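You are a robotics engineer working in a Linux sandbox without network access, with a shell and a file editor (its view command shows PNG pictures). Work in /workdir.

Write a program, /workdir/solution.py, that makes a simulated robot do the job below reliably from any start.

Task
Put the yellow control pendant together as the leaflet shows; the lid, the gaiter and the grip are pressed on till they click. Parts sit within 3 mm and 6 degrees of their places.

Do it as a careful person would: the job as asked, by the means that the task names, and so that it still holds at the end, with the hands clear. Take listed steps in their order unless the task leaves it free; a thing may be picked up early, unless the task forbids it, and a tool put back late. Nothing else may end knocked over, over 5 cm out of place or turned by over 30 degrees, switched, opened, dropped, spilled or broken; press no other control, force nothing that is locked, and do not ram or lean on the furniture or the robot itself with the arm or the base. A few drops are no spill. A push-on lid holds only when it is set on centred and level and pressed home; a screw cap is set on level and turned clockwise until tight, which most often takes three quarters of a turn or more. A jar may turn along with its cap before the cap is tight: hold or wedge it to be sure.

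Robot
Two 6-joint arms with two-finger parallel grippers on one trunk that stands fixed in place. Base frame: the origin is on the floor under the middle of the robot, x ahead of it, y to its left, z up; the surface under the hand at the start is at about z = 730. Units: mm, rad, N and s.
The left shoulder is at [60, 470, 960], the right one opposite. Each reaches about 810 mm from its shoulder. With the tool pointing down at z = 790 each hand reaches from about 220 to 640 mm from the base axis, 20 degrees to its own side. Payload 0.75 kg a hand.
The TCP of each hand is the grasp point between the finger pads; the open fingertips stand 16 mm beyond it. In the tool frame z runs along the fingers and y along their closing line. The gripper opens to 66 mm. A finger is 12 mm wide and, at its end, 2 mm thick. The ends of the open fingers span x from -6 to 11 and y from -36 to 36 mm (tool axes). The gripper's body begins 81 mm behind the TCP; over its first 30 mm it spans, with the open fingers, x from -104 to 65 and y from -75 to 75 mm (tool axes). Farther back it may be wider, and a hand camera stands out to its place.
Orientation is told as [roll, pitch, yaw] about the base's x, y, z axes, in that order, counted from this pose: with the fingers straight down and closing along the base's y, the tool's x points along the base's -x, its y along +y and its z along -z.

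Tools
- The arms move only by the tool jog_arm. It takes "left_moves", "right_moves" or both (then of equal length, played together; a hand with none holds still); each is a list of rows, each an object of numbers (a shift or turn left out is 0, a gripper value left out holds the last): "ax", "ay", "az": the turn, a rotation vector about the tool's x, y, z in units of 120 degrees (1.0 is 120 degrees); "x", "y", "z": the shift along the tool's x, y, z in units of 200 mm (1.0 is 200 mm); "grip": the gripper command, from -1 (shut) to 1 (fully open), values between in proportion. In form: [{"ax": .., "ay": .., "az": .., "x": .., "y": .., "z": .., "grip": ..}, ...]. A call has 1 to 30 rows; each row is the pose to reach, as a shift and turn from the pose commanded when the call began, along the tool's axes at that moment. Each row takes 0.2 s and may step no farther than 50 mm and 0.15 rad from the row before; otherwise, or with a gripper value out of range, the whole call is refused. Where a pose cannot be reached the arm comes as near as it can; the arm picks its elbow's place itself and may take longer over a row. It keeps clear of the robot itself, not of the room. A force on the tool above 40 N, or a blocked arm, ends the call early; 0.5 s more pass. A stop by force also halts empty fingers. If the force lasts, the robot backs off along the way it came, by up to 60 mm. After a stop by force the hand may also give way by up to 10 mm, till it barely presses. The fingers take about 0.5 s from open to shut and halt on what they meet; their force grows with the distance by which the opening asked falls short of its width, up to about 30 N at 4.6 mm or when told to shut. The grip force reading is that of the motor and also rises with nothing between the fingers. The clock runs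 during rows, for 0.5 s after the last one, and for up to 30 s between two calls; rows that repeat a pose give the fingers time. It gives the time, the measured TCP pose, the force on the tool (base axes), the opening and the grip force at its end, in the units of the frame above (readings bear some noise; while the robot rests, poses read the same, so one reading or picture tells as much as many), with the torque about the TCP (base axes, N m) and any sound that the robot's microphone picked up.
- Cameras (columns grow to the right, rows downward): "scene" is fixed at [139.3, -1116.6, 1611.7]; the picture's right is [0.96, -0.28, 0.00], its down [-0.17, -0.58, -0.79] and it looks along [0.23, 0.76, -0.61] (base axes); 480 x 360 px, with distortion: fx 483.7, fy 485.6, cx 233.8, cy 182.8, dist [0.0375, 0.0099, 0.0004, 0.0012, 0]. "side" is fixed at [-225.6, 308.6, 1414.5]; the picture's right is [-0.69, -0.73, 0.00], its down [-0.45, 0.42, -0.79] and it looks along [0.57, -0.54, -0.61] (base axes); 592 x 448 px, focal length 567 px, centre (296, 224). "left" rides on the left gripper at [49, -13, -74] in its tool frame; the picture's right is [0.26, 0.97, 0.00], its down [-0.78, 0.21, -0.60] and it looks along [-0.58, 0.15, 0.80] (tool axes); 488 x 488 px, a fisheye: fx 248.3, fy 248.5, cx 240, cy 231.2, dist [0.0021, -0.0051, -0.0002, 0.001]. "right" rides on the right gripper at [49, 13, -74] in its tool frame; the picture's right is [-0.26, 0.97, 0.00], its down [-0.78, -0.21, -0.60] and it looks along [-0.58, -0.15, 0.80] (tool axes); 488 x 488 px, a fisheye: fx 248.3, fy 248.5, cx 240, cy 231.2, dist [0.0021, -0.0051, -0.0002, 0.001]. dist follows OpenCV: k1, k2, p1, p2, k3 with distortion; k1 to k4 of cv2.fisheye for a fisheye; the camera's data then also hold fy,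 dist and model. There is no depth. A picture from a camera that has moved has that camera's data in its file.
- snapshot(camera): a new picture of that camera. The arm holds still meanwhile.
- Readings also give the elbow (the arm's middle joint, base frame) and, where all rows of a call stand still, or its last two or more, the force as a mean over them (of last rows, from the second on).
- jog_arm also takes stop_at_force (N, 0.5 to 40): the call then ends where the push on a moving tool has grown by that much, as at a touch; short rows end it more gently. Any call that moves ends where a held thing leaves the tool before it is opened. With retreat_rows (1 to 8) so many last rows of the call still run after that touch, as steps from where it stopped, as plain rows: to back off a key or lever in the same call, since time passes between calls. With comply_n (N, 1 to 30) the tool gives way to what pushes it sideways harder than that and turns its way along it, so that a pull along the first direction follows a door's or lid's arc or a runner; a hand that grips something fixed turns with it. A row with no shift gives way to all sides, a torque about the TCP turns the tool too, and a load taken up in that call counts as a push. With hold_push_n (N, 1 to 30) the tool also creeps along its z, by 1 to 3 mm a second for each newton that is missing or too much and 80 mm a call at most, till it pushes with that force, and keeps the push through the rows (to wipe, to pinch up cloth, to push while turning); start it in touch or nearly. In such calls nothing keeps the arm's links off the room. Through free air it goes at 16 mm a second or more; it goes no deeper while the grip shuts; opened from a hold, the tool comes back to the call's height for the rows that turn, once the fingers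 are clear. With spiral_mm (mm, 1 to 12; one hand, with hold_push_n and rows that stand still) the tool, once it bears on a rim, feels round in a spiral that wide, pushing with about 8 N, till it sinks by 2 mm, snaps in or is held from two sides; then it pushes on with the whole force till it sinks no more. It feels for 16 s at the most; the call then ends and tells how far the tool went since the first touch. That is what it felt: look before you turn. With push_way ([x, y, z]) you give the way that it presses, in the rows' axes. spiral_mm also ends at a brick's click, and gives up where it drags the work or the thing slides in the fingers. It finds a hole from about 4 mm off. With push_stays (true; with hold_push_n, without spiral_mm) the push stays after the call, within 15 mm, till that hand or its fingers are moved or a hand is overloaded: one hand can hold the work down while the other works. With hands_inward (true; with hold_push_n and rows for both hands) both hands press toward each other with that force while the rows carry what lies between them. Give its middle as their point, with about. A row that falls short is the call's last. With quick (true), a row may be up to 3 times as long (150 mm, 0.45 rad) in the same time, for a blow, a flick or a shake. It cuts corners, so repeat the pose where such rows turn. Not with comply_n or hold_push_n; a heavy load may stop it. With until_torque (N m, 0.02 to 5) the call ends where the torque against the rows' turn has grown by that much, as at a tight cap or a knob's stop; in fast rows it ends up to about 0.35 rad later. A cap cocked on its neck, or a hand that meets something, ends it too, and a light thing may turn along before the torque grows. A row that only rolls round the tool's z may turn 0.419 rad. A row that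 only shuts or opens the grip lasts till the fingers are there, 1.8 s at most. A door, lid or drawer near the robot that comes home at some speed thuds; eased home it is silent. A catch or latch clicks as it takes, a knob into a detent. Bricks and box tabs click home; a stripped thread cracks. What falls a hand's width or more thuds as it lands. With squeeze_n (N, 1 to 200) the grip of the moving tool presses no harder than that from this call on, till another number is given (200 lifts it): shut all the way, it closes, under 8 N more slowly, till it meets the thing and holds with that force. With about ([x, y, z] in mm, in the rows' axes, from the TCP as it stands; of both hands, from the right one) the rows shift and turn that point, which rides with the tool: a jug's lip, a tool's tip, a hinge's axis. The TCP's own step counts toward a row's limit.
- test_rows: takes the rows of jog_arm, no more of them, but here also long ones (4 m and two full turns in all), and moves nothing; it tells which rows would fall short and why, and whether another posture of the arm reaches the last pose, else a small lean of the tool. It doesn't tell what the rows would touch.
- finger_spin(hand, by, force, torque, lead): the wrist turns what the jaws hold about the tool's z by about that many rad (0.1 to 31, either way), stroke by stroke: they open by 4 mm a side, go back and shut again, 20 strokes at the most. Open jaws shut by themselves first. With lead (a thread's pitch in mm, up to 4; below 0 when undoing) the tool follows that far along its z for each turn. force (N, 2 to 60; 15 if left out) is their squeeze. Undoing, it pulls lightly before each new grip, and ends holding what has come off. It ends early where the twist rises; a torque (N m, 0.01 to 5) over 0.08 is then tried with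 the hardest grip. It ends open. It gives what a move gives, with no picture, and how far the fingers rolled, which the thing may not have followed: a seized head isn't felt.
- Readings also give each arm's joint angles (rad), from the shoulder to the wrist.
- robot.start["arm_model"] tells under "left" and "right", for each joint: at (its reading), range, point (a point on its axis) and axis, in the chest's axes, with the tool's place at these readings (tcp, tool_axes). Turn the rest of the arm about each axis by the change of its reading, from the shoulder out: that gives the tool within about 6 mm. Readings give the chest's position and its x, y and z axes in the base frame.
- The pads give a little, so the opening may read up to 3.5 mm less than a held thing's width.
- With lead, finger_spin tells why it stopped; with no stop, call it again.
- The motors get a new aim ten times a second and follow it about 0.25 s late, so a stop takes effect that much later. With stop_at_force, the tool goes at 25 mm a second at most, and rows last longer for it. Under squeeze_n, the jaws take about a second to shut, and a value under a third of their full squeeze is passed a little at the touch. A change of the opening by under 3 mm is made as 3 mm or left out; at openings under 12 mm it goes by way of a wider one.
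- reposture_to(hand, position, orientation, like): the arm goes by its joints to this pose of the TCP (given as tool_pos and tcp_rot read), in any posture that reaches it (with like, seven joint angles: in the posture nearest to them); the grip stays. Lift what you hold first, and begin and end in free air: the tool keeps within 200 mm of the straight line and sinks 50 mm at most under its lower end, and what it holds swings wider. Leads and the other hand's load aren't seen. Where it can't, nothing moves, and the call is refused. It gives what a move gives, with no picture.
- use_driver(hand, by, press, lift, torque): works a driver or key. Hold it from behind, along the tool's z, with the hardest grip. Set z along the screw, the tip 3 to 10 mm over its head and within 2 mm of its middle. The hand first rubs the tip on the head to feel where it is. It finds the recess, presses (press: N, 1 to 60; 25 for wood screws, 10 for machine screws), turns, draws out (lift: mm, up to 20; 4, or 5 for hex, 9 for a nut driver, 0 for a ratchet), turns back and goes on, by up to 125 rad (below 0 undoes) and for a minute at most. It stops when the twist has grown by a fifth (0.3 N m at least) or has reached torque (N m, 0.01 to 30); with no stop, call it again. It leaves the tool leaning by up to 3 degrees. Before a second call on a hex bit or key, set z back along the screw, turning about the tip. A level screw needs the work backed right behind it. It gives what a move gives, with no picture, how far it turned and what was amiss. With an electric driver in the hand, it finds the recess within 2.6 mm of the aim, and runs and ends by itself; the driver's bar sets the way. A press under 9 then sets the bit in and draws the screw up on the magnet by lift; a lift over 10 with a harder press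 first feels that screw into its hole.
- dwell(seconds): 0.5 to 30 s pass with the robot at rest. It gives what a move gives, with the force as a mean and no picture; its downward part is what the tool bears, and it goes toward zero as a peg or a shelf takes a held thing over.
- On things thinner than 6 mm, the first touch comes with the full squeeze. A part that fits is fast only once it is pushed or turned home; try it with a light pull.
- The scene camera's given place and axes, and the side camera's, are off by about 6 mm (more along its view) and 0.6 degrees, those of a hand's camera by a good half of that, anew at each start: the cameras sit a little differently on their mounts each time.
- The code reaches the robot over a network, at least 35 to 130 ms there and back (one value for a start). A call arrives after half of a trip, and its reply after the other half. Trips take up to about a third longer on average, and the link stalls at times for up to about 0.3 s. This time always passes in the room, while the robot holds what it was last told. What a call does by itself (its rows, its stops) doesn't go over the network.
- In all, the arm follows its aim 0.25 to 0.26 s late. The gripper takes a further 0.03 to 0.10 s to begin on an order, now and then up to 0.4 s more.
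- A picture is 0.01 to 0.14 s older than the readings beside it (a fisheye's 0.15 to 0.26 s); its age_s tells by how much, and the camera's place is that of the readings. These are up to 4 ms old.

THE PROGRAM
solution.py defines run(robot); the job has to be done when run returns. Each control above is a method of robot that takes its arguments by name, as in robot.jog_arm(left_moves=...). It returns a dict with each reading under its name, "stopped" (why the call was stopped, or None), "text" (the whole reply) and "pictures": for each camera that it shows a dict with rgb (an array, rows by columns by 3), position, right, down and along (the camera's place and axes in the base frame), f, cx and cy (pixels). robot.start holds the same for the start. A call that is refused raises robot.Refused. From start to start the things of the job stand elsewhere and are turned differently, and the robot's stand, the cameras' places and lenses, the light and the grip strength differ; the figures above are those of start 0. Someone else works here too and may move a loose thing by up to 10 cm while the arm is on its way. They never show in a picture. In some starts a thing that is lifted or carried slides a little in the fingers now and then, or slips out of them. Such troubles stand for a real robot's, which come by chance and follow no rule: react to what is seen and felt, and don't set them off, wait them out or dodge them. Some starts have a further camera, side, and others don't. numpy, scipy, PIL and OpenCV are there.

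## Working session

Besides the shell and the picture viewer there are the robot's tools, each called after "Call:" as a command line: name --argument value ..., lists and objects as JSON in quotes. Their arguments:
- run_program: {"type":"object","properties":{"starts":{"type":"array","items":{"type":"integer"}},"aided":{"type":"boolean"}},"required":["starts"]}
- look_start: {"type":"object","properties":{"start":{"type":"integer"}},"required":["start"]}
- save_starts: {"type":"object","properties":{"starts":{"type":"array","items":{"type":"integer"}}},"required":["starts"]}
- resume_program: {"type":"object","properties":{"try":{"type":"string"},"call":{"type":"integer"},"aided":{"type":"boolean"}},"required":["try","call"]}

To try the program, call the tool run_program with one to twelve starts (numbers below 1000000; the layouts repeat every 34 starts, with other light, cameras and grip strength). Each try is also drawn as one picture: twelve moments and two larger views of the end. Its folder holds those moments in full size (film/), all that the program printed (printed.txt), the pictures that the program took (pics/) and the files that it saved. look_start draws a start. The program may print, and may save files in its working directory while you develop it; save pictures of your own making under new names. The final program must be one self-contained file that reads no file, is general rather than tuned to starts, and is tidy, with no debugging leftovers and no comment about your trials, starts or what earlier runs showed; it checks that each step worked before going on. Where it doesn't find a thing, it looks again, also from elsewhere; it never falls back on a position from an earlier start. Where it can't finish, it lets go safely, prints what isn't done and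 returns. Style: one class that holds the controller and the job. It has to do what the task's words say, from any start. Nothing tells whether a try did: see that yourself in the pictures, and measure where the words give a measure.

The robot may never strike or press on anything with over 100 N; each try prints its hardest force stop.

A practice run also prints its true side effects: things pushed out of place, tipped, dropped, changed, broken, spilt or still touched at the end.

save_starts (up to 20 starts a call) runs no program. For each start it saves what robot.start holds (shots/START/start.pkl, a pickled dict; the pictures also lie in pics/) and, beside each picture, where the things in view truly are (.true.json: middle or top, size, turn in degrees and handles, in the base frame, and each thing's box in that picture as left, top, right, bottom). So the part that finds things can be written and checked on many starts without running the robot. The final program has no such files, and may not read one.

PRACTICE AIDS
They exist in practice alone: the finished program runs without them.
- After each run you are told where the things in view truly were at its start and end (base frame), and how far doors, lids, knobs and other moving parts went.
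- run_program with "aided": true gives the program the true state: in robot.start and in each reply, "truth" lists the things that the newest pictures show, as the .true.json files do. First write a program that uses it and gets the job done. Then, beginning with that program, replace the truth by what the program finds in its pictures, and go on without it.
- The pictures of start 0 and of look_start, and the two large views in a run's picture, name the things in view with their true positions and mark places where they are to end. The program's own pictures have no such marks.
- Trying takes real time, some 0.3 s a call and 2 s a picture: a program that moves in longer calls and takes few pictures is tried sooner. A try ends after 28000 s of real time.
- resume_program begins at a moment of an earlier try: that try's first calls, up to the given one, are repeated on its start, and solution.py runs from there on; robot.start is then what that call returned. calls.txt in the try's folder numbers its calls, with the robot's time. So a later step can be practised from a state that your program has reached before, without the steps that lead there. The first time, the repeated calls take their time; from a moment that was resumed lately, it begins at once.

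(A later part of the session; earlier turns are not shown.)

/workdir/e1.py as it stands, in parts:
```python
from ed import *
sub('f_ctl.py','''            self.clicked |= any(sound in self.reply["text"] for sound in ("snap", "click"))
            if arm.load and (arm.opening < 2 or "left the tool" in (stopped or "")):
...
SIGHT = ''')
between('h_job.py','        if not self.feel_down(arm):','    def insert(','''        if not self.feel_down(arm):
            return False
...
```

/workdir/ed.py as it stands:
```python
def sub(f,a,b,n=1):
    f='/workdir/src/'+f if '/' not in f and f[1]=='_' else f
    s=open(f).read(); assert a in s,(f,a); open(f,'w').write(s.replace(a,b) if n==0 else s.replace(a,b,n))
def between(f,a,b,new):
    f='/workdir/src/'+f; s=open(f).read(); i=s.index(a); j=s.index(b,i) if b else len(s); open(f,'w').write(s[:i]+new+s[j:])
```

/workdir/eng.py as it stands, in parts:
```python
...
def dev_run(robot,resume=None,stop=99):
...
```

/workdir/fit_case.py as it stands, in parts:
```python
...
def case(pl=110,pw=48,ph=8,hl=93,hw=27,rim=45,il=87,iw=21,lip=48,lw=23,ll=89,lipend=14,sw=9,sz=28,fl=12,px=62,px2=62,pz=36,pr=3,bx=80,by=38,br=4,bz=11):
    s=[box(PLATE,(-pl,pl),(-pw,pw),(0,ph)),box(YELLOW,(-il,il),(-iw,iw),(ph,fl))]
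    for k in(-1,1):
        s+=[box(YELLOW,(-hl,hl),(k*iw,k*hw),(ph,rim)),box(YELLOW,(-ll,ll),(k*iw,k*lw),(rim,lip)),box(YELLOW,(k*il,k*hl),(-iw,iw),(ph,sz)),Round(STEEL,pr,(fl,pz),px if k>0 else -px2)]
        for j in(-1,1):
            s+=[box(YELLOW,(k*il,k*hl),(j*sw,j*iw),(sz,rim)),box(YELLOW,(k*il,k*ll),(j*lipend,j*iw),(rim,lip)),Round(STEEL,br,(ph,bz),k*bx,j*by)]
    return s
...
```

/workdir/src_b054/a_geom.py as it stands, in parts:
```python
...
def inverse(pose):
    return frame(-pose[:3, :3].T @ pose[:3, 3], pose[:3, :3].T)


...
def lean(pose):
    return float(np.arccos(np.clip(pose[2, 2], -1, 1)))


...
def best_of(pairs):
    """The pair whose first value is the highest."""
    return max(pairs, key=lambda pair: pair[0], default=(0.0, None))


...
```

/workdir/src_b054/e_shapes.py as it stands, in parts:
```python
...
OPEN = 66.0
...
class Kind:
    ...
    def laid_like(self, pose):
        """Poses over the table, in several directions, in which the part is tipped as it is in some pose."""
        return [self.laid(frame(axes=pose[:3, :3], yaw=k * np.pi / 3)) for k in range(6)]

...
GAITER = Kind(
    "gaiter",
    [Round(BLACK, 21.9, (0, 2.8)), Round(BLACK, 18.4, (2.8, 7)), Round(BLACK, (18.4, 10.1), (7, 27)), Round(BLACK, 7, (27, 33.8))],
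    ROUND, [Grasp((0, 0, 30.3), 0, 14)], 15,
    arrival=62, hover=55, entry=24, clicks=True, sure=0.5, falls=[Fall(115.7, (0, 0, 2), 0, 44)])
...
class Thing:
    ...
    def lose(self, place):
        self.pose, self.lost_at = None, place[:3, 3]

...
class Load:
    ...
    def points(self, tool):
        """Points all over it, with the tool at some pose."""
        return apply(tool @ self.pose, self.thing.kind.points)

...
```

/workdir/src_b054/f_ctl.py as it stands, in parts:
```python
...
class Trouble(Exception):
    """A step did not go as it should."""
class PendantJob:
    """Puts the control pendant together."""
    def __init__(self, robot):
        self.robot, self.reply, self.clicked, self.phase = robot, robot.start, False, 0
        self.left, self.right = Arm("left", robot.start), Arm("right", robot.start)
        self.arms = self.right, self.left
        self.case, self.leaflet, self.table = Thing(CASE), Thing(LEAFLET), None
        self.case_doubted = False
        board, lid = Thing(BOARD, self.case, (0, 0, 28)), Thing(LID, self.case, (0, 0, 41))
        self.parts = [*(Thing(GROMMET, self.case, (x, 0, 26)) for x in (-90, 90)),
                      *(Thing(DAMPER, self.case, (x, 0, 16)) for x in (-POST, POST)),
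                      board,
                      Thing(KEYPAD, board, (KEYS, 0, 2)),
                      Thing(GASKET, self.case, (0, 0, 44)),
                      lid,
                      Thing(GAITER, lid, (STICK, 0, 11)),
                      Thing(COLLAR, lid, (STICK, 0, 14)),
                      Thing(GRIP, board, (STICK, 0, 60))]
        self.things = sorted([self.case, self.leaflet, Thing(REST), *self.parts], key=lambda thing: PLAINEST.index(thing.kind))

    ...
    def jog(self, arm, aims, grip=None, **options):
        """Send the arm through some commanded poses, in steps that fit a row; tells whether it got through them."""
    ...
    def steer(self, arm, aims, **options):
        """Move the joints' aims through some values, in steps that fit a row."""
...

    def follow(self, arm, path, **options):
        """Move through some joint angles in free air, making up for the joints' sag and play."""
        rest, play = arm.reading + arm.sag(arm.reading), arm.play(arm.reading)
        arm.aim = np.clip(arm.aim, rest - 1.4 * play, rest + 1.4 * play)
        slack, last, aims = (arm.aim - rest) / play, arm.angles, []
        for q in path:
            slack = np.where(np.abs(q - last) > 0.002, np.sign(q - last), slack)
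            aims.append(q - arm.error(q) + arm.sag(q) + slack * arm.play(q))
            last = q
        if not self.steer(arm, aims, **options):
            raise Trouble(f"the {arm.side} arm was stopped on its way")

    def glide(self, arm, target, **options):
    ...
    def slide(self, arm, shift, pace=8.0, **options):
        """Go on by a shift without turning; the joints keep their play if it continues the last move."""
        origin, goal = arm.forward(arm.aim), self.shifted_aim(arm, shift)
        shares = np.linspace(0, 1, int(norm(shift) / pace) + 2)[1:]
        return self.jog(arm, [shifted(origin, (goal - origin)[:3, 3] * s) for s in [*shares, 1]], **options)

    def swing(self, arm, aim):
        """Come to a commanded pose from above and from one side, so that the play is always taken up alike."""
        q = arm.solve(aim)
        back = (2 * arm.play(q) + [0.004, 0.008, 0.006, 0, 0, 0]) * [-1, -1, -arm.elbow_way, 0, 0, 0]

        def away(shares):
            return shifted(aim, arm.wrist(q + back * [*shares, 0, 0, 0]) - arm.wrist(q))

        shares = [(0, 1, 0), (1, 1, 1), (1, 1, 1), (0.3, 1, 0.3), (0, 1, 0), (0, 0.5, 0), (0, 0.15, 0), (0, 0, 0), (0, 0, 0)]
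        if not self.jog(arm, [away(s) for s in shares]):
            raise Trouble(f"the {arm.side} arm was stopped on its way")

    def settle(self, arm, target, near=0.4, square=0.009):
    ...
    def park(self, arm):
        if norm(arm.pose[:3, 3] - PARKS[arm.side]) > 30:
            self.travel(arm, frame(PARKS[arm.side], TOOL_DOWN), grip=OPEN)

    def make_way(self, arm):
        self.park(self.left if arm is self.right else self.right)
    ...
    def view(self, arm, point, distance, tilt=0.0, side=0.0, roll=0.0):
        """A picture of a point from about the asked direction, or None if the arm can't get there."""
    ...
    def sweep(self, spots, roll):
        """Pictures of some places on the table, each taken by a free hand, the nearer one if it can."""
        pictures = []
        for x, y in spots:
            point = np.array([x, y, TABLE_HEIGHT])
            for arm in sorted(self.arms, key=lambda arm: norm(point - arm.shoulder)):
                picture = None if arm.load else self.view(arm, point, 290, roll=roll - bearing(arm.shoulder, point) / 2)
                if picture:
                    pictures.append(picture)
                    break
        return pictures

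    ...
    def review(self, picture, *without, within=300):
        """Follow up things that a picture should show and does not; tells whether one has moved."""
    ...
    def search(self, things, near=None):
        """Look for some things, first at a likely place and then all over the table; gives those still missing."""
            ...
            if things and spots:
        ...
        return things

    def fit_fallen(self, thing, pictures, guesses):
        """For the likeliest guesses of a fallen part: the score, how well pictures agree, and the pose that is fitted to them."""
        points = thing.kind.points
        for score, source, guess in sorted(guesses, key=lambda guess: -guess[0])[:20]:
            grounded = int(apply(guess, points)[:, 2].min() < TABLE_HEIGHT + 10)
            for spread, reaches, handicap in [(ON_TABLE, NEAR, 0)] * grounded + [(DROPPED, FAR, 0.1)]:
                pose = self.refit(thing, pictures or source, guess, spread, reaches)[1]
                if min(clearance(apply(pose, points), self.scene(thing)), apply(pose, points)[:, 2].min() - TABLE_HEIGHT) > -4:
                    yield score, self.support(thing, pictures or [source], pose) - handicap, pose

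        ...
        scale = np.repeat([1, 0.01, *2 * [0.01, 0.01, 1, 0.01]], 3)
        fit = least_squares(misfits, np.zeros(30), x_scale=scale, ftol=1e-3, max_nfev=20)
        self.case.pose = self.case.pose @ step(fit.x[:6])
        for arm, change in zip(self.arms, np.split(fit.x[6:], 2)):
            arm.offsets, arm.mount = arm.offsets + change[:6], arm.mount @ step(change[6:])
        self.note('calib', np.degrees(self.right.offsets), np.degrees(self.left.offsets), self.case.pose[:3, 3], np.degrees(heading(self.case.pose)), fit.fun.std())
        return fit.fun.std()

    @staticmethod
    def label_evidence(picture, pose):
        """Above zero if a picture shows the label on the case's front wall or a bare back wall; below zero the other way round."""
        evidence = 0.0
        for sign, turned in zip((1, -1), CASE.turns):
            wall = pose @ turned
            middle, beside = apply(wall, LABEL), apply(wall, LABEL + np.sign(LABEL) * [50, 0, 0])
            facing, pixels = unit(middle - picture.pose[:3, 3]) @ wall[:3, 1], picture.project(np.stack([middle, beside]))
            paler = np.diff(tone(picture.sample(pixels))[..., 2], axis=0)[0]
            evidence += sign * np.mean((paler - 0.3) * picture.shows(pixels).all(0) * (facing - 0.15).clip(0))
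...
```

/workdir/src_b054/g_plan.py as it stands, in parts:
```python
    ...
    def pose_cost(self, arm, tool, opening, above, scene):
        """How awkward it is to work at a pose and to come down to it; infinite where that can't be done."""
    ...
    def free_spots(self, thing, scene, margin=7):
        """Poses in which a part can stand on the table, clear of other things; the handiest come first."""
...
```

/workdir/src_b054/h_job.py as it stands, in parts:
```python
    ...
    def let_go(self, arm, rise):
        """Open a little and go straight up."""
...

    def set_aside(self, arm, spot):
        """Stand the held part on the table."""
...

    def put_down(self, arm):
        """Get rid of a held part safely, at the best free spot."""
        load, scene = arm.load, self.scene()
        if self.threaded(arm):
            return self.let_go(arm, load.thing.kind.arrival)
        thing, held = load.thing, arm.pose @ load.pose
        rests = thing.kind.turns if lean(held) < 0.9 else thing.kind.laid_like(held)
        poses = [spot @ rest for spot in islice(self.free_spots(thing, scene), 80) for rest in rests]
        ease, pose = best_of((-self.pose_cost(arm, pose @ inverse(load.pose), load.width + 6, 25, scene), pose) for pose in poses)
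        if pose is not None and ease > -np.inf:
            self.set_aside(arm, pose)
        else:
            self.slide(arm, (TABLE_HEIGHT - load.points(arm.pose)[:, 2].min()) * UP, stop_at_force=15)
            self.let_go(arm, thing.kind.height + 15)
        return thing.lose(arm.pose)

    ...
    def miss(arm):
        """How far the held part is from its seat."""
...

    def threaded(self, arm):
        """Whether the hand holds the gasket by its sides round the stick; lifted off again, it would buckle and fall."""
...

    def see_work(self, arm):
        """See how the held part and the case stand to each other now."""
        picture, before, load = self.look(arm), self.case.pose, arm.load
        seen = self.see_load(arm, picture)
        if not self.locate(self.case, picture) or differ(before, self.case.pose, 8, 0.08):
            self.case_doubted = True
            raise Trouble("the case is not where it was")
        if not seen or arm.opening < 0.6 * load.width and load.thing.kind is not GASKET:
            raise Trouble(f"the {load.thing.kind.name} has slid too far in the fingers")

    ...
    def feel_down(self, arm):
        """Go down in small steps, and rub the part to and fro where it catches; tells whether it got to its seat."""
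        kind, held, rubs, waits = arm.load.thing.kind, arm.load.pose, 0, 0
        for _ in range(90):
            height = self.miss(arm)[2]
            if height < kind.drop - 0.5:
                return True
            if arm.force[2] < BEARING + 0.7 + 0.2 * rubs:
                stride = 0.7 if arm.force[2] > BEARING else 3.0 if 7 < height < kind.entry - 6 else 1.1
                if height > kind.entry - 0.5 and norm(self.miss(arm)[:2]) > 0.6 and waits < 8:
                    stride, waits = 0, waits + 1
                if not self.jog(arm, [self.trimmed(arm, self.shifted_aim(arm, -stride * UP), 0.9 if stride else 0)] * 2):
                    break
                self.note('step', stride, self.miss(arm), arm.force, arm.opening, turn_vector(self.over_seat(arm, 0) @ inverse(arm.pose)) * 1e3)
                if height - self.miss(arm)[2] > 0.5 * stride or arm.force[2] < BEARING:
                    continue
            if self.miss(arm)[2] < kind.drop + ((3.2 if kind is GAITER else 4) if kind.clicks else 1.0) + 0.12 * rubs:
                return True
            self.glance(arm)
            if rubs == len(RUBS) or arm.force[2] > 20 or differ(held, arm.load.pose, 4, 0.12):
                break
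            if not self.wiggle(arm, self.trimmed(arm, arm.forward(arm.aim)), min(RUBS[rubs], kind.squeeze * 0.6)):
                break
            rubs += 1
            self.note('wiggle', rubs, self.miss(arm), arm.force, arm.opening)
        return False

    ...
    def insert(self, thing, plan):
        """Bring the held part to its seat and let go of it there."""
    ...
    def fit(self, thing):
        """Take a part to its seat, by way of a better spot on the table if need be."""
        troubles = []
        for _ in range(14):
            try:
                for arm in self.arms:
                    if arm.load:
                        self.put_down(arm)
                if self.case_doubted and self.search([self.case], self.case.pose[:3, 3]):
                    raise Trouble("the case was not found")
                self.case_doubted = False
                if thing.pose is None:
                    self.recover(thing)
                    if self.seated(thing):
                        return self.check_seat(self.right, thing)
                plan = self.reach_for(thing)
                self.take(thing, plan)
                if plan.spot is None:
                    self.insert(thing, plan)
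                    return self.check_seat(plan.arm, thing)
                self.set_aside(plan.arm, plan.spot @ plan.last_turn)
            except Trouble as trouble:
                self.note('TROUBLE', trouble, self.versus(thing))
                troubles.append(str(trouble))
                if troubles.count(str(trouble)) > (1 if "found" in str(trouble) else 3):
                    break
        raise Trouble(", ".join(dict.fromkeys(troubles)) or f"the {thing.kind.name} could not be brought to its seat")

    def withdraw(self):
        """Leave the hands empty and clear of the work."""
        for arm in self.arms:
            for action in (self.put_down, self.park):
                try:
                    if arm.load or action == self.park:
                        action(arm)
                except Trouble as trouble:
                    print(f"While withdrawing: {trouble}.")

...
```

```bash
cd /workdir && grep -n -E "pic [0-9]+ call" runs/054_start368/log.txt | awk -F'[: ]+' '{print $1,$3,$5}' | awk '$1>0' | sed -n 60,75p >/dev/null; awk '/===== 5 keypad/,/===== 6/' runs/054_start368/log.txt | grep -E "pic|load|TROUBLE|PLAN|SEAT|MOVED|lined|closed|end" | cut -c1-170 | sed -n '1,22p;62,100p'; cat cmpload.py | head -40; cat pv.py
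```

```text
[507.5] PLAN keypad right -0.38 (12, 0, 15.5) 16 0.00993 None
   pic 63 call 299
[526.8] closed 14.4 14.1 [-1.14  0.22 -1.94] [ 0.59 -0.33  1.79]
   pic 64 call 308
[528.2] load 0.629 True [ 1.06 -0.25 -3.85 22.56 -2.33 14.05] 14.4
   pic 65 call 311
[537.3] load 0.37 False [-0.19  0.1   0.15 -0.32  6.08 -5.84] 14.4
   pic 66 call 316
[546.7] load 0.351 True [ -1.36   1.51   5.68  21.23 -48.64  -5.25] 14.4
[552.9] lined up [-0.19 -0.06  7.45] [ 4.39  7.47 -6.41]
   pic 67 call 321
[554.9] load 0.25 False None 14.4
   MOVED joystick board [370.0, -210.0, 795.0] -90.0 1 -> [365.0, -209.0, 796.0] -90.0 7
   pic 68 call 323
[561.7] load 0.368 False [-0.16  0.12  0.45 -0.34  9.42 -7.87] 14.4
   MOVED joystick board [365.0, -209.0, 796.0] -90.0 7 -> [369.0, -210.0, 795.0] -90.0 0
   pic 69 call 330
[573.6] load 0.473 False [ 0.04 -0.11  0.14 -0.54  5.57 -5.72] 14.4
   pic 70 call 334
[582.2] load 0.745 True [-0.11  0.03  0.29 -0.36  2.44 -0.51] 14.4
   pic 71 call 336
[588.7] load 0.708 True [ 0.33  0.12  0.33  0.28 -7.94  2.06] 14.4
[722.0] load 0.73 True [ 0.1  -0.02  0.28 -0.42 -0.92 -4.15] 14.4
   pic 90 call 400
[729.5] load 0.7 True [-0.04  0.24  0.13  0.3  -0.02 -6.66] 14.4
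   pic 91 call 402
[736.0] load 0.711 True [ 0.02 -0.17  0.15 -0.17 -0.46  2.98] 14.4
   pic 92 call 404
[742.6] load 0.716 True [-0.05  0.06  0.08  0.27 -1.04  1.67] 14.4
   pic 93 call 406
[749.1] load 0.719 True [ 0.06 -0.16  0.48 -0.61  4.68  2.27] 14.4
   pic 94 call 409
[756.6] load 0.697 True [-0.35  0.12  0.21 -0.02 -0.51  0.14] 14.4
   pic 95 call 411
[763.2] load 0.69 True [ 0.12 -0.07  0.36  0.36 -5.29  0.3 ] 14.4
[763.2] TROUBLE the keypad does not go into its seat TRUE [ 1.4 -0.6  0.5] yaw -1 tilt 2 at [369.0, -186.0, 774.0]
   pic 96 call 414
[772.5] load 0.516 False [  0.7   -0.04  -0.83   1.11 -19.22  -4.08] 14.4
   MOVED rubber keypad [294.0, -35.0, 765.0] 104.0 3 -> [297.0, -31.0, 744.0] 103.0 0
   pic 97 call 422
   pic 98 call 424
   pic 99 call 426
   pic 100 call 428
[804.6] PLAN keypad right -0.38 (12, 0, 15.5) 16 0.055 None
   pic 101 call 430
[830.0] closed 14.4 13.0 [-0.27 -0.59 -2.45] [-0.67 -1.27  1.95]
   pic 102 call 439
[831.4] load 0.561 True [-0.13 -0.19 -0.04  0.92  7.61 21.49] 14.4
   pic 103 call 441
[838.3] load 0.744 True [ 0.18 -0.25  0.32 -0.72 -1.28  4.67] 14.4
   pic 104 call 446
[847.1] load 0.271 False [ 0.97  0.1  -0.    1.07 -2.7  -5.33] 14.4
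[850.9] lined up [-0.23  0.09  6.57] [ 0.2  -3.84  3.6 ]
   pic 105 call 455
[857.9] load 0.355 False [  1.02   0.37   0.48  14.8  -11.42  10.97] 14.4
[857.9] end [-0.51  0.38 -0.93]
   pic 106 call 459
[863.5] SEAT keypad 1 0.786 0.798 [ 0.66 -0.14  0.48 -3.29 10.3  -1.06] 1.16 TRUE [ 1.4 -0.6  0.5] yaw 0 tilt 0 at [369.0, -186.0, 774.0]
   pic 107 call 461
[868.7] SEAT keypad 2 0.796 0.789 [ 0.74 -0.16  1.11 -2.07 11.08  2.57] 1.69 TRUE [ 1.4 -0.6  0.5] yaw 0 tilt 0 at [369.0, -186.0, 774.0]
   pic 108 call 463
import sys
from eng import *
run=sys.argv[1]; a,b=int(sys.argv[2]),int(sys.argv[3])
for i in range(a,b+1):
    try: D=loadp(run,i)
    except Exception: continue
    if not D['load']: continue
    k=KINDS[D['load'][0]]; C=[p for n,p in D['things'] if n=='case'][0]; P=inverse(C)@D['tool']@D['load'][1]
    TC=tpose(thing(D['truth'],'pendant case')); ts=[t for t in D['truth'] if NAMES[t['name']] is k]
    est=apply(P,[0,0,k.height/2]); t=min(ts,key=lambda t:norm(apply(inverse(TC),t['centre'])-est))
    b_=thing(D['truth'],'joystick board')
    print(i,k.name,'est',est.round(1),'lean %.1f'%np.degrees(lean(P)),P[:2,2].round(2),'true',apply(inverse(TC),t['centre']).round(1),t['tilt'],'tip',apply(inverse(C)@D['tool'],FINGERTIP).round(1),'y-axis',(inverse(C)@D['tool'])[:3,1].round(2),'board',b_['tilt'])
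# pv.py RUN size ids... : raw pictures (turned upright)
from eng import *
import sys
size=int(sys.argv[2]); ims=[]
for a in sys.argv[3:]:
    run,i=a.split(':') if ':' in a else (sys.argv[1],a)
    D=loadp(run,int(i)); im=cv2.resize(gam(D['pic'].rgb)[::-1,::-1][50:,25:463],(size,size),interpolation=cv2.INTER_AREA); cv2.putText(im,a,(4,16),0,.5,(255,255,0),1); ims.append(im)
dv.save('v/a.png',dv.tile(ims,min(len(ims),max(1,1400//size))))
```

```bash
cd /workdir && cat > e2.py <<'EOF'
from ed import *
sub('f_ctl.py','''        self.case_doubted = False
''','''        self.surprise = None
''')
sub('f_ctl.py','''        if not self.steer(arm, aims, **options):
            raise Trouble(f"the {arm.side} arm was stopped on its way")
''','''        self.expect_free(arm, self.steer(arm, aims, **options))
''')
sub('f_ctl.py','''        if not self.jog(arm, [away(s) for s in shares]):
            raise Trouble(f"the {arm.side} arm was stopped on its way")
''','''        self.expect_free(arm, self.jog(arm, [away(s) for s in shares]))
''')
sub('f_ctl.py','''    def follow(self, arm, path, **options):
''','''    def expect_free(self, arm, got_through):
        if not got_through:
            self.surprise = arm.pose[:2, 3]
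            raise Trouble(f"the {arm.side} arm was stopped on its way")

    def follow(self, arm, path, **options):
''')
sub('f_ctl.py','''TOOL_DOWN), grip=OPEN)

    def make_way''','''TOOL_DOWN), grip=None if arm.load else OPEN)

    def make_way''')
sub('f_ctl.py','''each taken by a free hand, the nearer one if it can.''','''each taken by the nearer hand if it can.''')
sub('f_ctl.py','''picture = None if arm.load else self.view(arm, point, 290''','''picture = self.view(arm, point, 290''')
sub('f_ctl.py','''    def fit_fallen(self, thing, pictures, guesses):
''','''    def take_stock(self):
        """After a surprise, see anew where the case is and what lies round the place of the surprise."""
        place, self.surprise = self.surprise, None
        if place is not None:
            if self.search([self.case], self.case.pose[:3, 3]):
                raise Trouble("the case was not found")
            for picture in self.sweep([place], 0):
                self.review(picture, self.case, within=420)

    def fit_fallen(self, thing, pictures, guesses):
''')
sub('h_job.py','''            self.case_doubted = True
''','''            self.surprise = before[:2, 3]
''')
sub('h_job.py','''                if self.case_doubted and self.search([self.case], self.case.pose[:3, 3]):
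                    raise Trouble("the case was not found")
                self.case_doubted = False
''','''                self.take_stock()
''')
between('h_job.py','    def put_down(self, arm):','    @staticmethod\n    def over_seat','''    def lay_down(self, arm):
        """Lower the held part right where it is, till it bears on something, and let go."""
        thing = arm.load.thing
        self.slide(arm, (TABLE_HEIGHT - arm.load.points(arm.pose)[:, 2].min()) * UP, stop_at_force=15)
        self.let_go(arm, thing.kind.height + 15)
        thing.lose(arm.pose)

    def put_down(self, arm):
        """Get rid of a held part safely, at the best free spot."""
        load, thing = arm.load, arm.load.thing
        if self.threaded(arm):
            return self.let_go(arm, thing.kind.arrival)
        held = arm.pose @ load.pose
        self.take_stock()
        rests, scene = thing.kind.turns if lean(held) < 0.9 else thing.kind.laid_like(held), self.scene()
        poses = [spot @ rest for spot in islice(self.free_spots(thing, scene), 80) for rest in rests]
        ease, pose = best_of((-self.pose_cost(arm, pose @ inverse(load.pose), load.width + 6, 25, scene), pose) for pose in poses)
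        if pose is None or ease == -np.inf:
            return self.lay_down(arm)
        self.set_aside(arm, pose)
        return thing.lose(arm.pose)

''')
sub('h_job.py','''for action in (self.put_down, self.park):''','''for action in (self.put_down, self.lay_down, self.park):''')
sub('h_job.py','''            if self.miss(arm)[2] < kind.drop + ((3.2 if kind is GAITER else 4) if kind.clicks else 1.0) + 0.12 * rubs:
''','''            if self.miss(arm)[2] < kind.drop + ((3.2 if kind is GAITER else 4) + 0.12 * rubs if kind.clicks else 1 + 0.25 * rubs):
''')
EOF
cat ed.py; python e2.py && grep -n "case_doubted" src/*.py eng.py; grep -n "def between" -A8 ed.py; sed -n '/def put_down/,/def over_seat/p' src/h_job.py; cat eng.py | sed -n '/def dev_run/,$p'; grep -n "drop=\|drop =" src/e_shapes.py
```

```text
def sub(f,a,b,n=1):
    f='/workdir/src/'+f if '/' not in f and f[1]=='_' else f
    s=open(f).read(); assert a in s,(f,a); open(f,'w').write(s.replace(a,b) if n==0 else s.replace(a,b,n))
def between(f,a,b,new):
    f='/workdir/src/'+f; s=open(f).read(); i=s.index(a); j=s.index(b,i) if b else len(s); open(f,'w').write(s[:i]+new+s[j:])
4:def between(f,a,b,new):
5-    f='/workdir/src/'+f; s=open(f).read(); i=s.index(a); j=s.index(b,i) if b else len(s); open(f,'w').write(s[:i]+new+s[j:])
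    def put_down(self, arm):
        """Get rid of a held part safely, at the best free spot."""
        load, thing = arm.load, arm.load.thing
        if self.threaded(arm):
            return self.let_go(arm, thing.kind.arrival)
        held = arm.pose @ load.pose
        self.take_stock()
        rests, scene = thing.kind.turns if lean(held) < 0.9 else thing.kind.laid_like(held), self.scene()
        poses = [spot @ rest for spot in islice(self.free_spots(thing, scene), 80) for rest in rests]
        ease, pose = best_of((-self.pose_cost(arm, pose @ inverse(load.pose), load.width + 6, 25, scene), pose) for pose in poses)
        if pose is None or ease == -np.inf:
            return self.lay_down(arm)
        self.set_aside(arm, pose)
        return thing.lose(arm.pose)

    @staticmethod
    def over_seat(arm, height):
def dev_run(robot,resume=None,stop=99):
    import traceback
    tolog()
    if resume: J=restore(robot,resume); J.get_ready=lambda:None
    else: J=PendantJob(Spy2(robot)); J.robot.job=J
    cls=PendantJob; fit=cls.fit; look=cls.look; K=[0]
    def fit2(s,th):
        if th not in s.things: return
        i=s.parts.index(th); g=s.__dict__.pop('get_ready',None); checkpoint(s,i)
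        if i>=stop: raise Trouble('dev stop')
        print('=====',i,th.kind.name,'cpu %.0f'%time.process_time()); return fit(s,th)
    def look2(s,arm):
        p=look(s,arm); K[0]+=1
        d=dict(p.__dict__); d['rgb']=cv2.imencode('.png',p.rgb.astype(np.uint8))[1]; d['hidden']=np.packbits(p.hidden)
        pickle.dump(dict(pic=d,tool=arm.pose,side=arm.side,opening=arm.opening,load=arm.load and (arm.load.thing.kind.name,arm.load.pose),
             things=[(t.kind.name,t.pose) for t in s.things],placed=[(t.kind.name,t.goal) for t in s.parts if t not in s.things],truth=list(s.robot.known.values())),open('p%03d.pkl'%s.robot.pics,'wb'))
        return p
    cls.fit=fit2; cls.look=look2
    try: J.run()
    except Exception: print(traceback.format_exc()); builtins.print('CRASH',traceback.format_exc()[-300:])
    L=open('log.txt').read().splitlines()
    builtins.print('\n'.join(l.split(' TRUE')[0][:100].replace('TROUBLE ','') for l in L if re.search('TROUBLE|Stopped|put together|withdrawing|RESULT FAIL',l) and 'test drop' not in l)[:420],'cpu %.0f'%time.process_time())
def loadp(run,i):
    d=sorted(glob.glob(f'/workdir/runs/{run}*'))[-1]; D=pickle.load(open(f'{d}/p{i:03d}.pkl','rb')); q=D['pic']
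    q['rgb']=cv2.imdecode(q['rgb'],1); q['hidden']=np.unpackbits(q['hidden']).reshape(488,488); D['pic']=aspic(q); return D
KINDS={k.name:k for k in NAMES.values()}
189:    arrival=44, hover=31, entry=26.5, drop=14, soft=True, falls=[Fall(90, (0, 0, 6), 0, 16)])
```

```bash
cd /workdir && cat > solution.py <<'EOF'
import sys; sys.path.insert(0,'/workdir')
from eng import *
def run(robot):
    see=PendantJob.see_work; done=set()
    def see2(s,arm):
        th=arm.load.thing
        if id(th) not in done and not s.threaded(arm) and s.parts.index(th) not in (1,3):
            done.add(id(th)); s.surprise=s.case.pose[:2,3]; raise Trouble('test drop %d'%s.parts.index(th))
        return see(s,arm)
    PendantJob.see_work=see2
    dev_run(robot)
EOF
python build.py
```

```text
unused arg outer_edges eye
2044 lines; >130: 20 >140: []
```

Call:
run_program --starts '[359,311,313,314,315,316]' --aided true

```text
start 359: the program ran to its end; ended at 2088 s after 1075 calls; force stops 0; side effects: none; picture: runs/055_start359/film.png
truly, at the start (base frame, mm): pendant case middle [413.0, -110.0, 754.0], turned 117.0 degrees; slot grommet middle [277.0, -243.0, 739.0], turned 79.0 degrees; damper ring middle [459.0, -266.0, 736.0], turned 157.0 degrees; slot grommet middle [226.0, -153.0, 739.0], turned -12.0 degrees; damper ring middle [262.0, -299.0, 736.0], turned -157.0 degrees; joystick board middle [382.0, 147.0, 779.0], turned -82.0 degrees; rubber keypad middle [344.0, -315.0, 744.0], turned -170.0 degrees; lid gasket middle [464.0, 159.0, 744.0], turned -82.0 degrees; clamp collar middle [196.0, -58.0, 734.0], turned 42.0 degrees; pendant lid middle [233.0, 174.0, 738.0], turned -117.0 degrees; stick gaiter middle [354.0, -446.0, 747.0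], turned 170.0 degrees; stick grip middle [217.0, -329.0, 743.0], turned 78.0 degrees; wooden board rest middle [427.0, 153.0, 736.0], turned -82.0 degrees; pendant leaflet middle [634.0, -87.0, 863.0], turned -88.0 degrees
truly, at the end (base frame, mm): pendant case middle [413.0, -110.0, 754.0], turned 117.0 degrees; slot grommet middle [453.0, -190.0, 765.0], turned 117.0 degrees; damper ring middle [385.0, -54.0, 752.0], turned -71.0 degrees; slot grommet middle [372.0, -30.0, 765.0], turned 116.0 degrees; damper ring middle [441.0, -165.0, 752.0], turned 35.0 degrees; joystick board middle [413.0, -109.0, 795.0], turned 117.0 degrees; rubber keypad middle [424.0, -132.0, 774.0], turned -63.0 degrees; lid gasket middle [413.0, -110.0, 776.0], turned -63.0 degrees; clamp collar middle [397.0, -79.0, 791.0], turned 55.0 degrees; pendant lid middle [413.0, -110.0, 779.0], turned 117.0 degrees; stick gaiter middle [397.0, -79.0, 800.0], turned 79.0 degrees; stick grip middle [397.0, -78.0, 832.0], turned 3.0 degrees; wooden board rest middle [426.0, 154.0, 736.0], turned -82.0 degrees; pendant leaflet middle [634.0, -87.0, 863.0], turned -88.0 degrees
truly, parts that move: stapler arm turns from 0 (shut) to 9 (open) degrees: -0 at the start, -0 to -0 on the way, -0 at the end
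[1175.0] the gasket slipped out of the fingers
[1487.3] the lid slipped out of the fingers
The pendant is put together. cpu 232

start 311: the program ran to its end; ended at 1828 s after 967 calls; force stops 0; side effects: none; picture: runs/055_start311/film.png
truly, at the start (base frame, mm): pendant case middle [425.0, -109.0, 754.0], turned -84.0 degrees; slot grommet middle [248.0, -89.0, 739.0], turned -80.0 degrees; damper ring middle [530.0, -32.0, 736.0], turned 19.0 degrees; slot grommet middle [535.0, -402.0, 739.0], turned 159.0 degrees; damper ring middle [458.0, -336.0, 736.0], turned 106.0 degrees; joystick board middle [418.0, 246.0, 775.0], turned -110.0 degrees; rubber keypad middle [484.0, -285.0, 744.0], turned 82.0 degrees; lid gasket middle [491.0, 156.0, 744.0], turned -95.0 degrees; clamp collar middle [287.0, -282.0, 734.0], turned -159.0 degrees; pendant lid middle [272.0, 114.0, 738.0], turned -101.0 degrees; stick gaiter middle [281.0, -378.0, 747.0], turned 31.0 degrees; stick grip middle [361.0, -328.0, 743.0], turned -24.0 degrees; wooden board rest middle [453.0, 159.0, 736.0], turned -95.0 degrees; pendant leaflet middle [674.0, -130.0, 863.0], turned -87.0 degrees
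truly, at the end (base frame, mm): pendant case middle [425.0, -109.0, 754.0], turned -84.0 degrees; slot grommet middle [415.0, -19.0, 765.0], turned 96.0 degrees; damper ring middle [432.0, -171.0, 752.0], turned -51.0 degrees; slot grommet middle [434.0, -199.0, 765.0], turned 96.0 degrees; damper ring middle [418.0, -47.0, 752.0], turned 7.0 degrees; joystick board middle [425.0, -109.0, 795.0], turned -84.0 degrees; rubber keypad middle [423.0, -85.0, 774.0], turned -84.0 degrees; lid gasket middle [425.0, -109.0, 776.0], turned 96.0 degrees; clamp collar middle [428.0, -144.0, 791.0], turned 53.0 degrees; pendant lid middle [425.0, -109.0, 779.0], turned -84.0 degrees; stick gaiter middle [429.0, -144.0, 800.0], turned 38.0 degrees; stick grip middle [428.0, -144.0, 832.0], turned -116.0 degrees; wooden board rest middle [451.0, 160.0, 736.0], turned -95.0 degrees; pendant leaflet middle [674.0, -130.0, 863.0], turned -87.0 degrees
[1711.9] the case was not found
The pendant is put together. cpu 197

start 313: the program ran to its end; ended at 2441 s after 1229 calls; force stops 0; side effects: none; picture: runs/055_start313/film.png
truly, at the start (base frame, mm): pendant case middle [429.0, -76.0, 754.0], turned -4.0 degrees; slot grommet middle [350.0, -382.0, 739.0], turned -72.0 degrees; damper ring middle [449.0, -186.0, 736.0], turned 13.0 degrees; slot grommet middle [407.0, -417.0, 739.0], turned -112.0 degrees; damper ring middle [558.0, -213.0, 736.0], turned 148.0 degrees; joystick board middle [420.0, 123.0, 779.0], turned -97.0 degrees; rubber keypad middle [296.0, -266.0, 744.0], turned 75.0 degrees; lid gasket middle [503.0, 113.0, 744.0], turned -97.0 degrees; clamp collar middle [472.0, -402.0, 734.0], turned -170.0 degrees; pendant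 lid middle [309.0, 120.0, 738.0], turned -83.0 degrees; stick gaiter middle [510.0, -289.0, 747.0], turned 4.0 degrees; stick grip middle [501.0, -169.0, 743.0], turned -29.0 degrees; wooden board rest middle [465.0, 118.0, 736.0], turned -97.0 degrees
truly, at the end (base frame, mm): pendant case middle [429.0, -76.0, 754.0], turned -4.0 degrees; slot grommet middle [339.0, -70.0, 765.0], turned -5.0 degrees; damper ring middle [367.0, -72.0, 752.0], turned -149.0 degrees; slot grommet middle [519.0, -82.0, 765.0], turned 175.0 degrees; damper ring middle [491.0, -80.0, 752.0], turned -128.0 degrees; joystick board middle [430.0, -76.0, 795.0], turned -4.0 degrees; rubber keypad middle [405.0, -74.0, 774.0], turned -4.0 degrees; lid gasket middle [429.0, -76.0, 776.0], turned 176.0 degrees; clamp collar middle [465.0, -78.0, 791.0], turned 97.0 degrees; pendant lid middle [429.0, -76.0, 779.0], turned -4.0 degrees; stick gaiter middle [464.0, -79.0, 800.0], turned -83.0 degrees; stick grip middle [465.0, -79.0, 832.0], turned -152.0 degrees; wooden board rest middle [463.0, 120.0, 736.0], turned -97.0 degrees
[197.5] the case is not where it was
[270.2] the slot grommet slipped out of the fingers
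[1201.8] the gasket slipped out of the fingers
[1725.7] the lid slipped out of the fingers
[1943.7] the gaiter slipped out of the fingers
The pendant is put together. cpu 277

start 314: the program ran to its end; ended at 2261 s after 1151 calls; force stops 0; side effects: none; picture: runs/055_start314/film.png
truly, at the start (base frame, mm): pendant case middle [482.0, -182.0, 754.0], turned -91.0 degrees; slot grommet middle [578.0, -265.0, 739.0], turned -47.0 degrees; damper ring middle [335.0, -304.0, 736.0], turned 8.0 degrees; slot grommet middle [285.0, -390.0, 739.0], turned -132.0 degrees; damper ring middle [601.0, -418.0, 736.0], turned 58.0 degrees; joystick board middle [475.0, 192.0, 775.0], turned -102.0 degrees; rubber keypad middle [379.0, -386.0, 744.0], turned -90.0 degrees; lid gasket middle [566.0, 107.0, 744.0], turned -89.0 degrees; clamp collar middle [309.0, -68.0, 734.0], turned -158.0 degrees; pendant lid middle [373.0, 94.0, 738.0], turned -95.0 degrees; stick gaiter middle [318.0, -199.0, 747.0], turned 102.0 degrees; stick grip middle [275.0, 26.0, 743.0], turned 114.0 degrees; wooden board rest middle [528.0, 107.0, 736.0], turned -89.0 degrees
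truly, at the end (base frame, mm): pendant case middle [481.0, -181.0, 754.0], turned -92.0 degrees; slot grommet middle [478.0, -271.0, 765.0], turned -92.0 degrees; damper ring middle [479.0, -243.0, 752.0], turned -37.0 degrees; slot grommet middle [483.0, -91.0, 765.0], turned 88.0 degrees; damper ring middle [482.0, -119.0, 752.0], turned 70.0 degrees; joystick board middle [481.0, -180.0, 795.0], turned -92.0 degrees; rubber keypad middle [481.0, -156.0, 774.0], turned 88.0 degrees; lid gasket middle [481.0, -181.0, 776.0], turned -92.0 degrees; clamp collar middle [479.0, -216.0, 791.0], turned 176.0 degrees; pendant lid middle [481.0, -181.0, 779.0], turned -92.0 degrees; stick gaiter middle [480.0, -216.0, 800.0], turned -99.0 degrees; stick grip middle [480.0, -215.0, 832.0], turned 15.0 degrees; wooden board rest middle [527.0, 107.0, 736.0], turned -89.0 degrees
[1234.6] the lid slipped out of the fingers
[1292.3] the lid slipped out of the fingers
[1471.9] the lid was not found
[1895.4] the fingers got no good hold of the gaiter
The pendant is put together. cpu 316

start 315: the program ran to its end; ended at 1608 s after 901 calls; force stops 4, the hardest at 43 N; side effects: none; picture: runs/055_start315/film.png
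truly, at the start (base frame, mm): pendant case middle [420.0, -120.0, 754.0], turned -93.0 degrees; slot grommet middle [305.0, -92.0, 739.0], turned 56.0 degrees; damper ring middle [305.0, -226.0, 736.0], turned -5.0 degrees; slot grommet middle [420.0, -288.0, 739.0], turned 146.0 degrees; damper ring middle [532.0, -399.0, 736.0], turned -166.0 degrees; joystick board middle [400.0, 126.0, 779.0], turned -76.0 degrees; rubber keypad middle [412.0, -349.0, 744.0], turned -92.0 degrees; lid gasket middle [508.0, 139.0, 744.0], turned -88.0 degrees; clamp collar middle [256.0, -299.0, 734.0], turned 2.0 degrees; pendant lid middle [269.0, 81.0, 738.0], turned -102.0 degrees; stick gaiter middle [506.0, -297.0, 747.0], turned -117.0 degrees; stick grip middle [279.0, -152.0, 743.0], turned 17.0 degrees; wooden board rest middle [470.0, 138.0, 736.0], turned -88.0 degrees; pendant leaflet middle [672.0, -84.0, 863.0], turned -89.0 degrees
truly, at the end (base frame, mm): pendant case middle [420.0, -120.0, 754.0], turned -93.0 degrees; slot grommet middle [424.0, -30.0, 765.0], turned -93.0 degrees; damper ring middle [423.0, -58.0, 752.0], turned -25.0 degrees; slot grommet middle [415.0, -210.0, 765.0], turned -93.0 degrees; damper ring middle [417.0, -182.0, 752.0], turned -85.0 degrees; joystick board middle [420.0, -120.0, 795.0], turned -93.0 degrees; rubber keypad middle [421.0, -96.0, 774.0], turned 88.0 degrees; lid gasket middle [420.0, -120.0, 776.0], turned 87.0 degrees; clamp collar middle [256.0, -299.0, 734.0], turned 2.0 degrees; pendant lid middle [420.0, -121.0, 782.0], turned -92.0 degrees; stick gaiter middle [506.0, -297.0, 747.0], turned -117.0 degrees; stick grip middle [279.0, -152.0, 743.0], turned 17.0 degrees; wooden board rest middle [469.0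, 138.0, 736.0], turned -88.0 degrees; pendant leaflet middle [672.0, -84.0, 863.0], turned -89.0 degrees
[209.3] the fingers got no good hold of the slot grommet
[1183.5] the lid slipped out of the fingers
[1243.5] the lid slipped out of the fingers
[1348.7] the lid lies askew
[1429.0] the lid lies askew
[1528.2] the lid lies askew
[1602.7] the lid lies askew cpu 169

start 316: the program ran to its end; ended at 1858 s after 975 calls; force stops 0; side effects: none; picture: runs/055_start316/film.png
truly, at the start (base frame, mm): pendant case middle [496.0, -130.0, 754.0], turned -87.0 degrees; slot grommet middle [491.0, -416.0, 739.0], turned 8.0 degrees; damper ring middle [599.0, -253.0, 736.0], turned -11.0 degrees; slot grommet middle [353.0, -221.0, 739.0], turned 49.0 degrees; damper ring middle [429.0, -342.0, 736.0], turned 112.0 degrees; joystick board middle [555.0, 231.0, 776.0], turned 69.0 degrees; rubber keypad middle [568.0, -380.0, 744.0], turned 6.0 degrees; lid gasket middle [655.0, 164.0, 744.0], turned -83.0 degrees; clamp collar middle [374.0, -145.0, 734.0], turned 104.0 degrees; pendant lid middle [366.0, 126.0, 738.0], turned 65.0 degrees; stick gaiter middle [442.0, -286.0, 747.0], turned -168.0 degrees; stick grip middle [417.0, -394.0, 743.0], turned -29.0 degrees; wooden board rest middle [617.0, 160.0, 736.0], turned -83.0 degrees; pendant leaflet middle [779.0, -212.0, 863.0], turned -98.0 degrees
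truly, at the end (base frame, mm): pendant case middle [496.0, -130.0, 754.0], turned -87.0 degrees; slot grommet middle [500.0, -220.0, 765.0], turned 93.0 degrees; damper ring middle [499.0, -191.0, 752.0], turned -35.0 degrees; slot grommet middle [492.0, -40.0, 765.0], turned -86.0 degrees; damper ring middle [493.0, -67.0, 752.0], turned -153.0 degrees; joystick board middle [497.0, -129.0, 795.0], turned -88.0 degrees; rubber keypad middle [496.0, -104.0, 774.0], turned -88.0 degrees; lid gasket middle [497.0, -129.0, 776.0], turned 93.0 degrees; clamp collar middle [497.0, -164.0, 791.0], turned 117.0 degrees; pendant lid middle [496.0, -130.0, 779.0], turned -87.0 degrees; stick gaiter middle [498.0, -164.0, 800.0], turned -145.0 degrees; stick grip middle [498.0, -164.0, 832.0], turned -102.0 degrees; wooden board rest middle [615.0, 161.0, 736.0], turned -82.0 degrees
[1719.8] the case was not found
The pendant is put together. cpu 192
```

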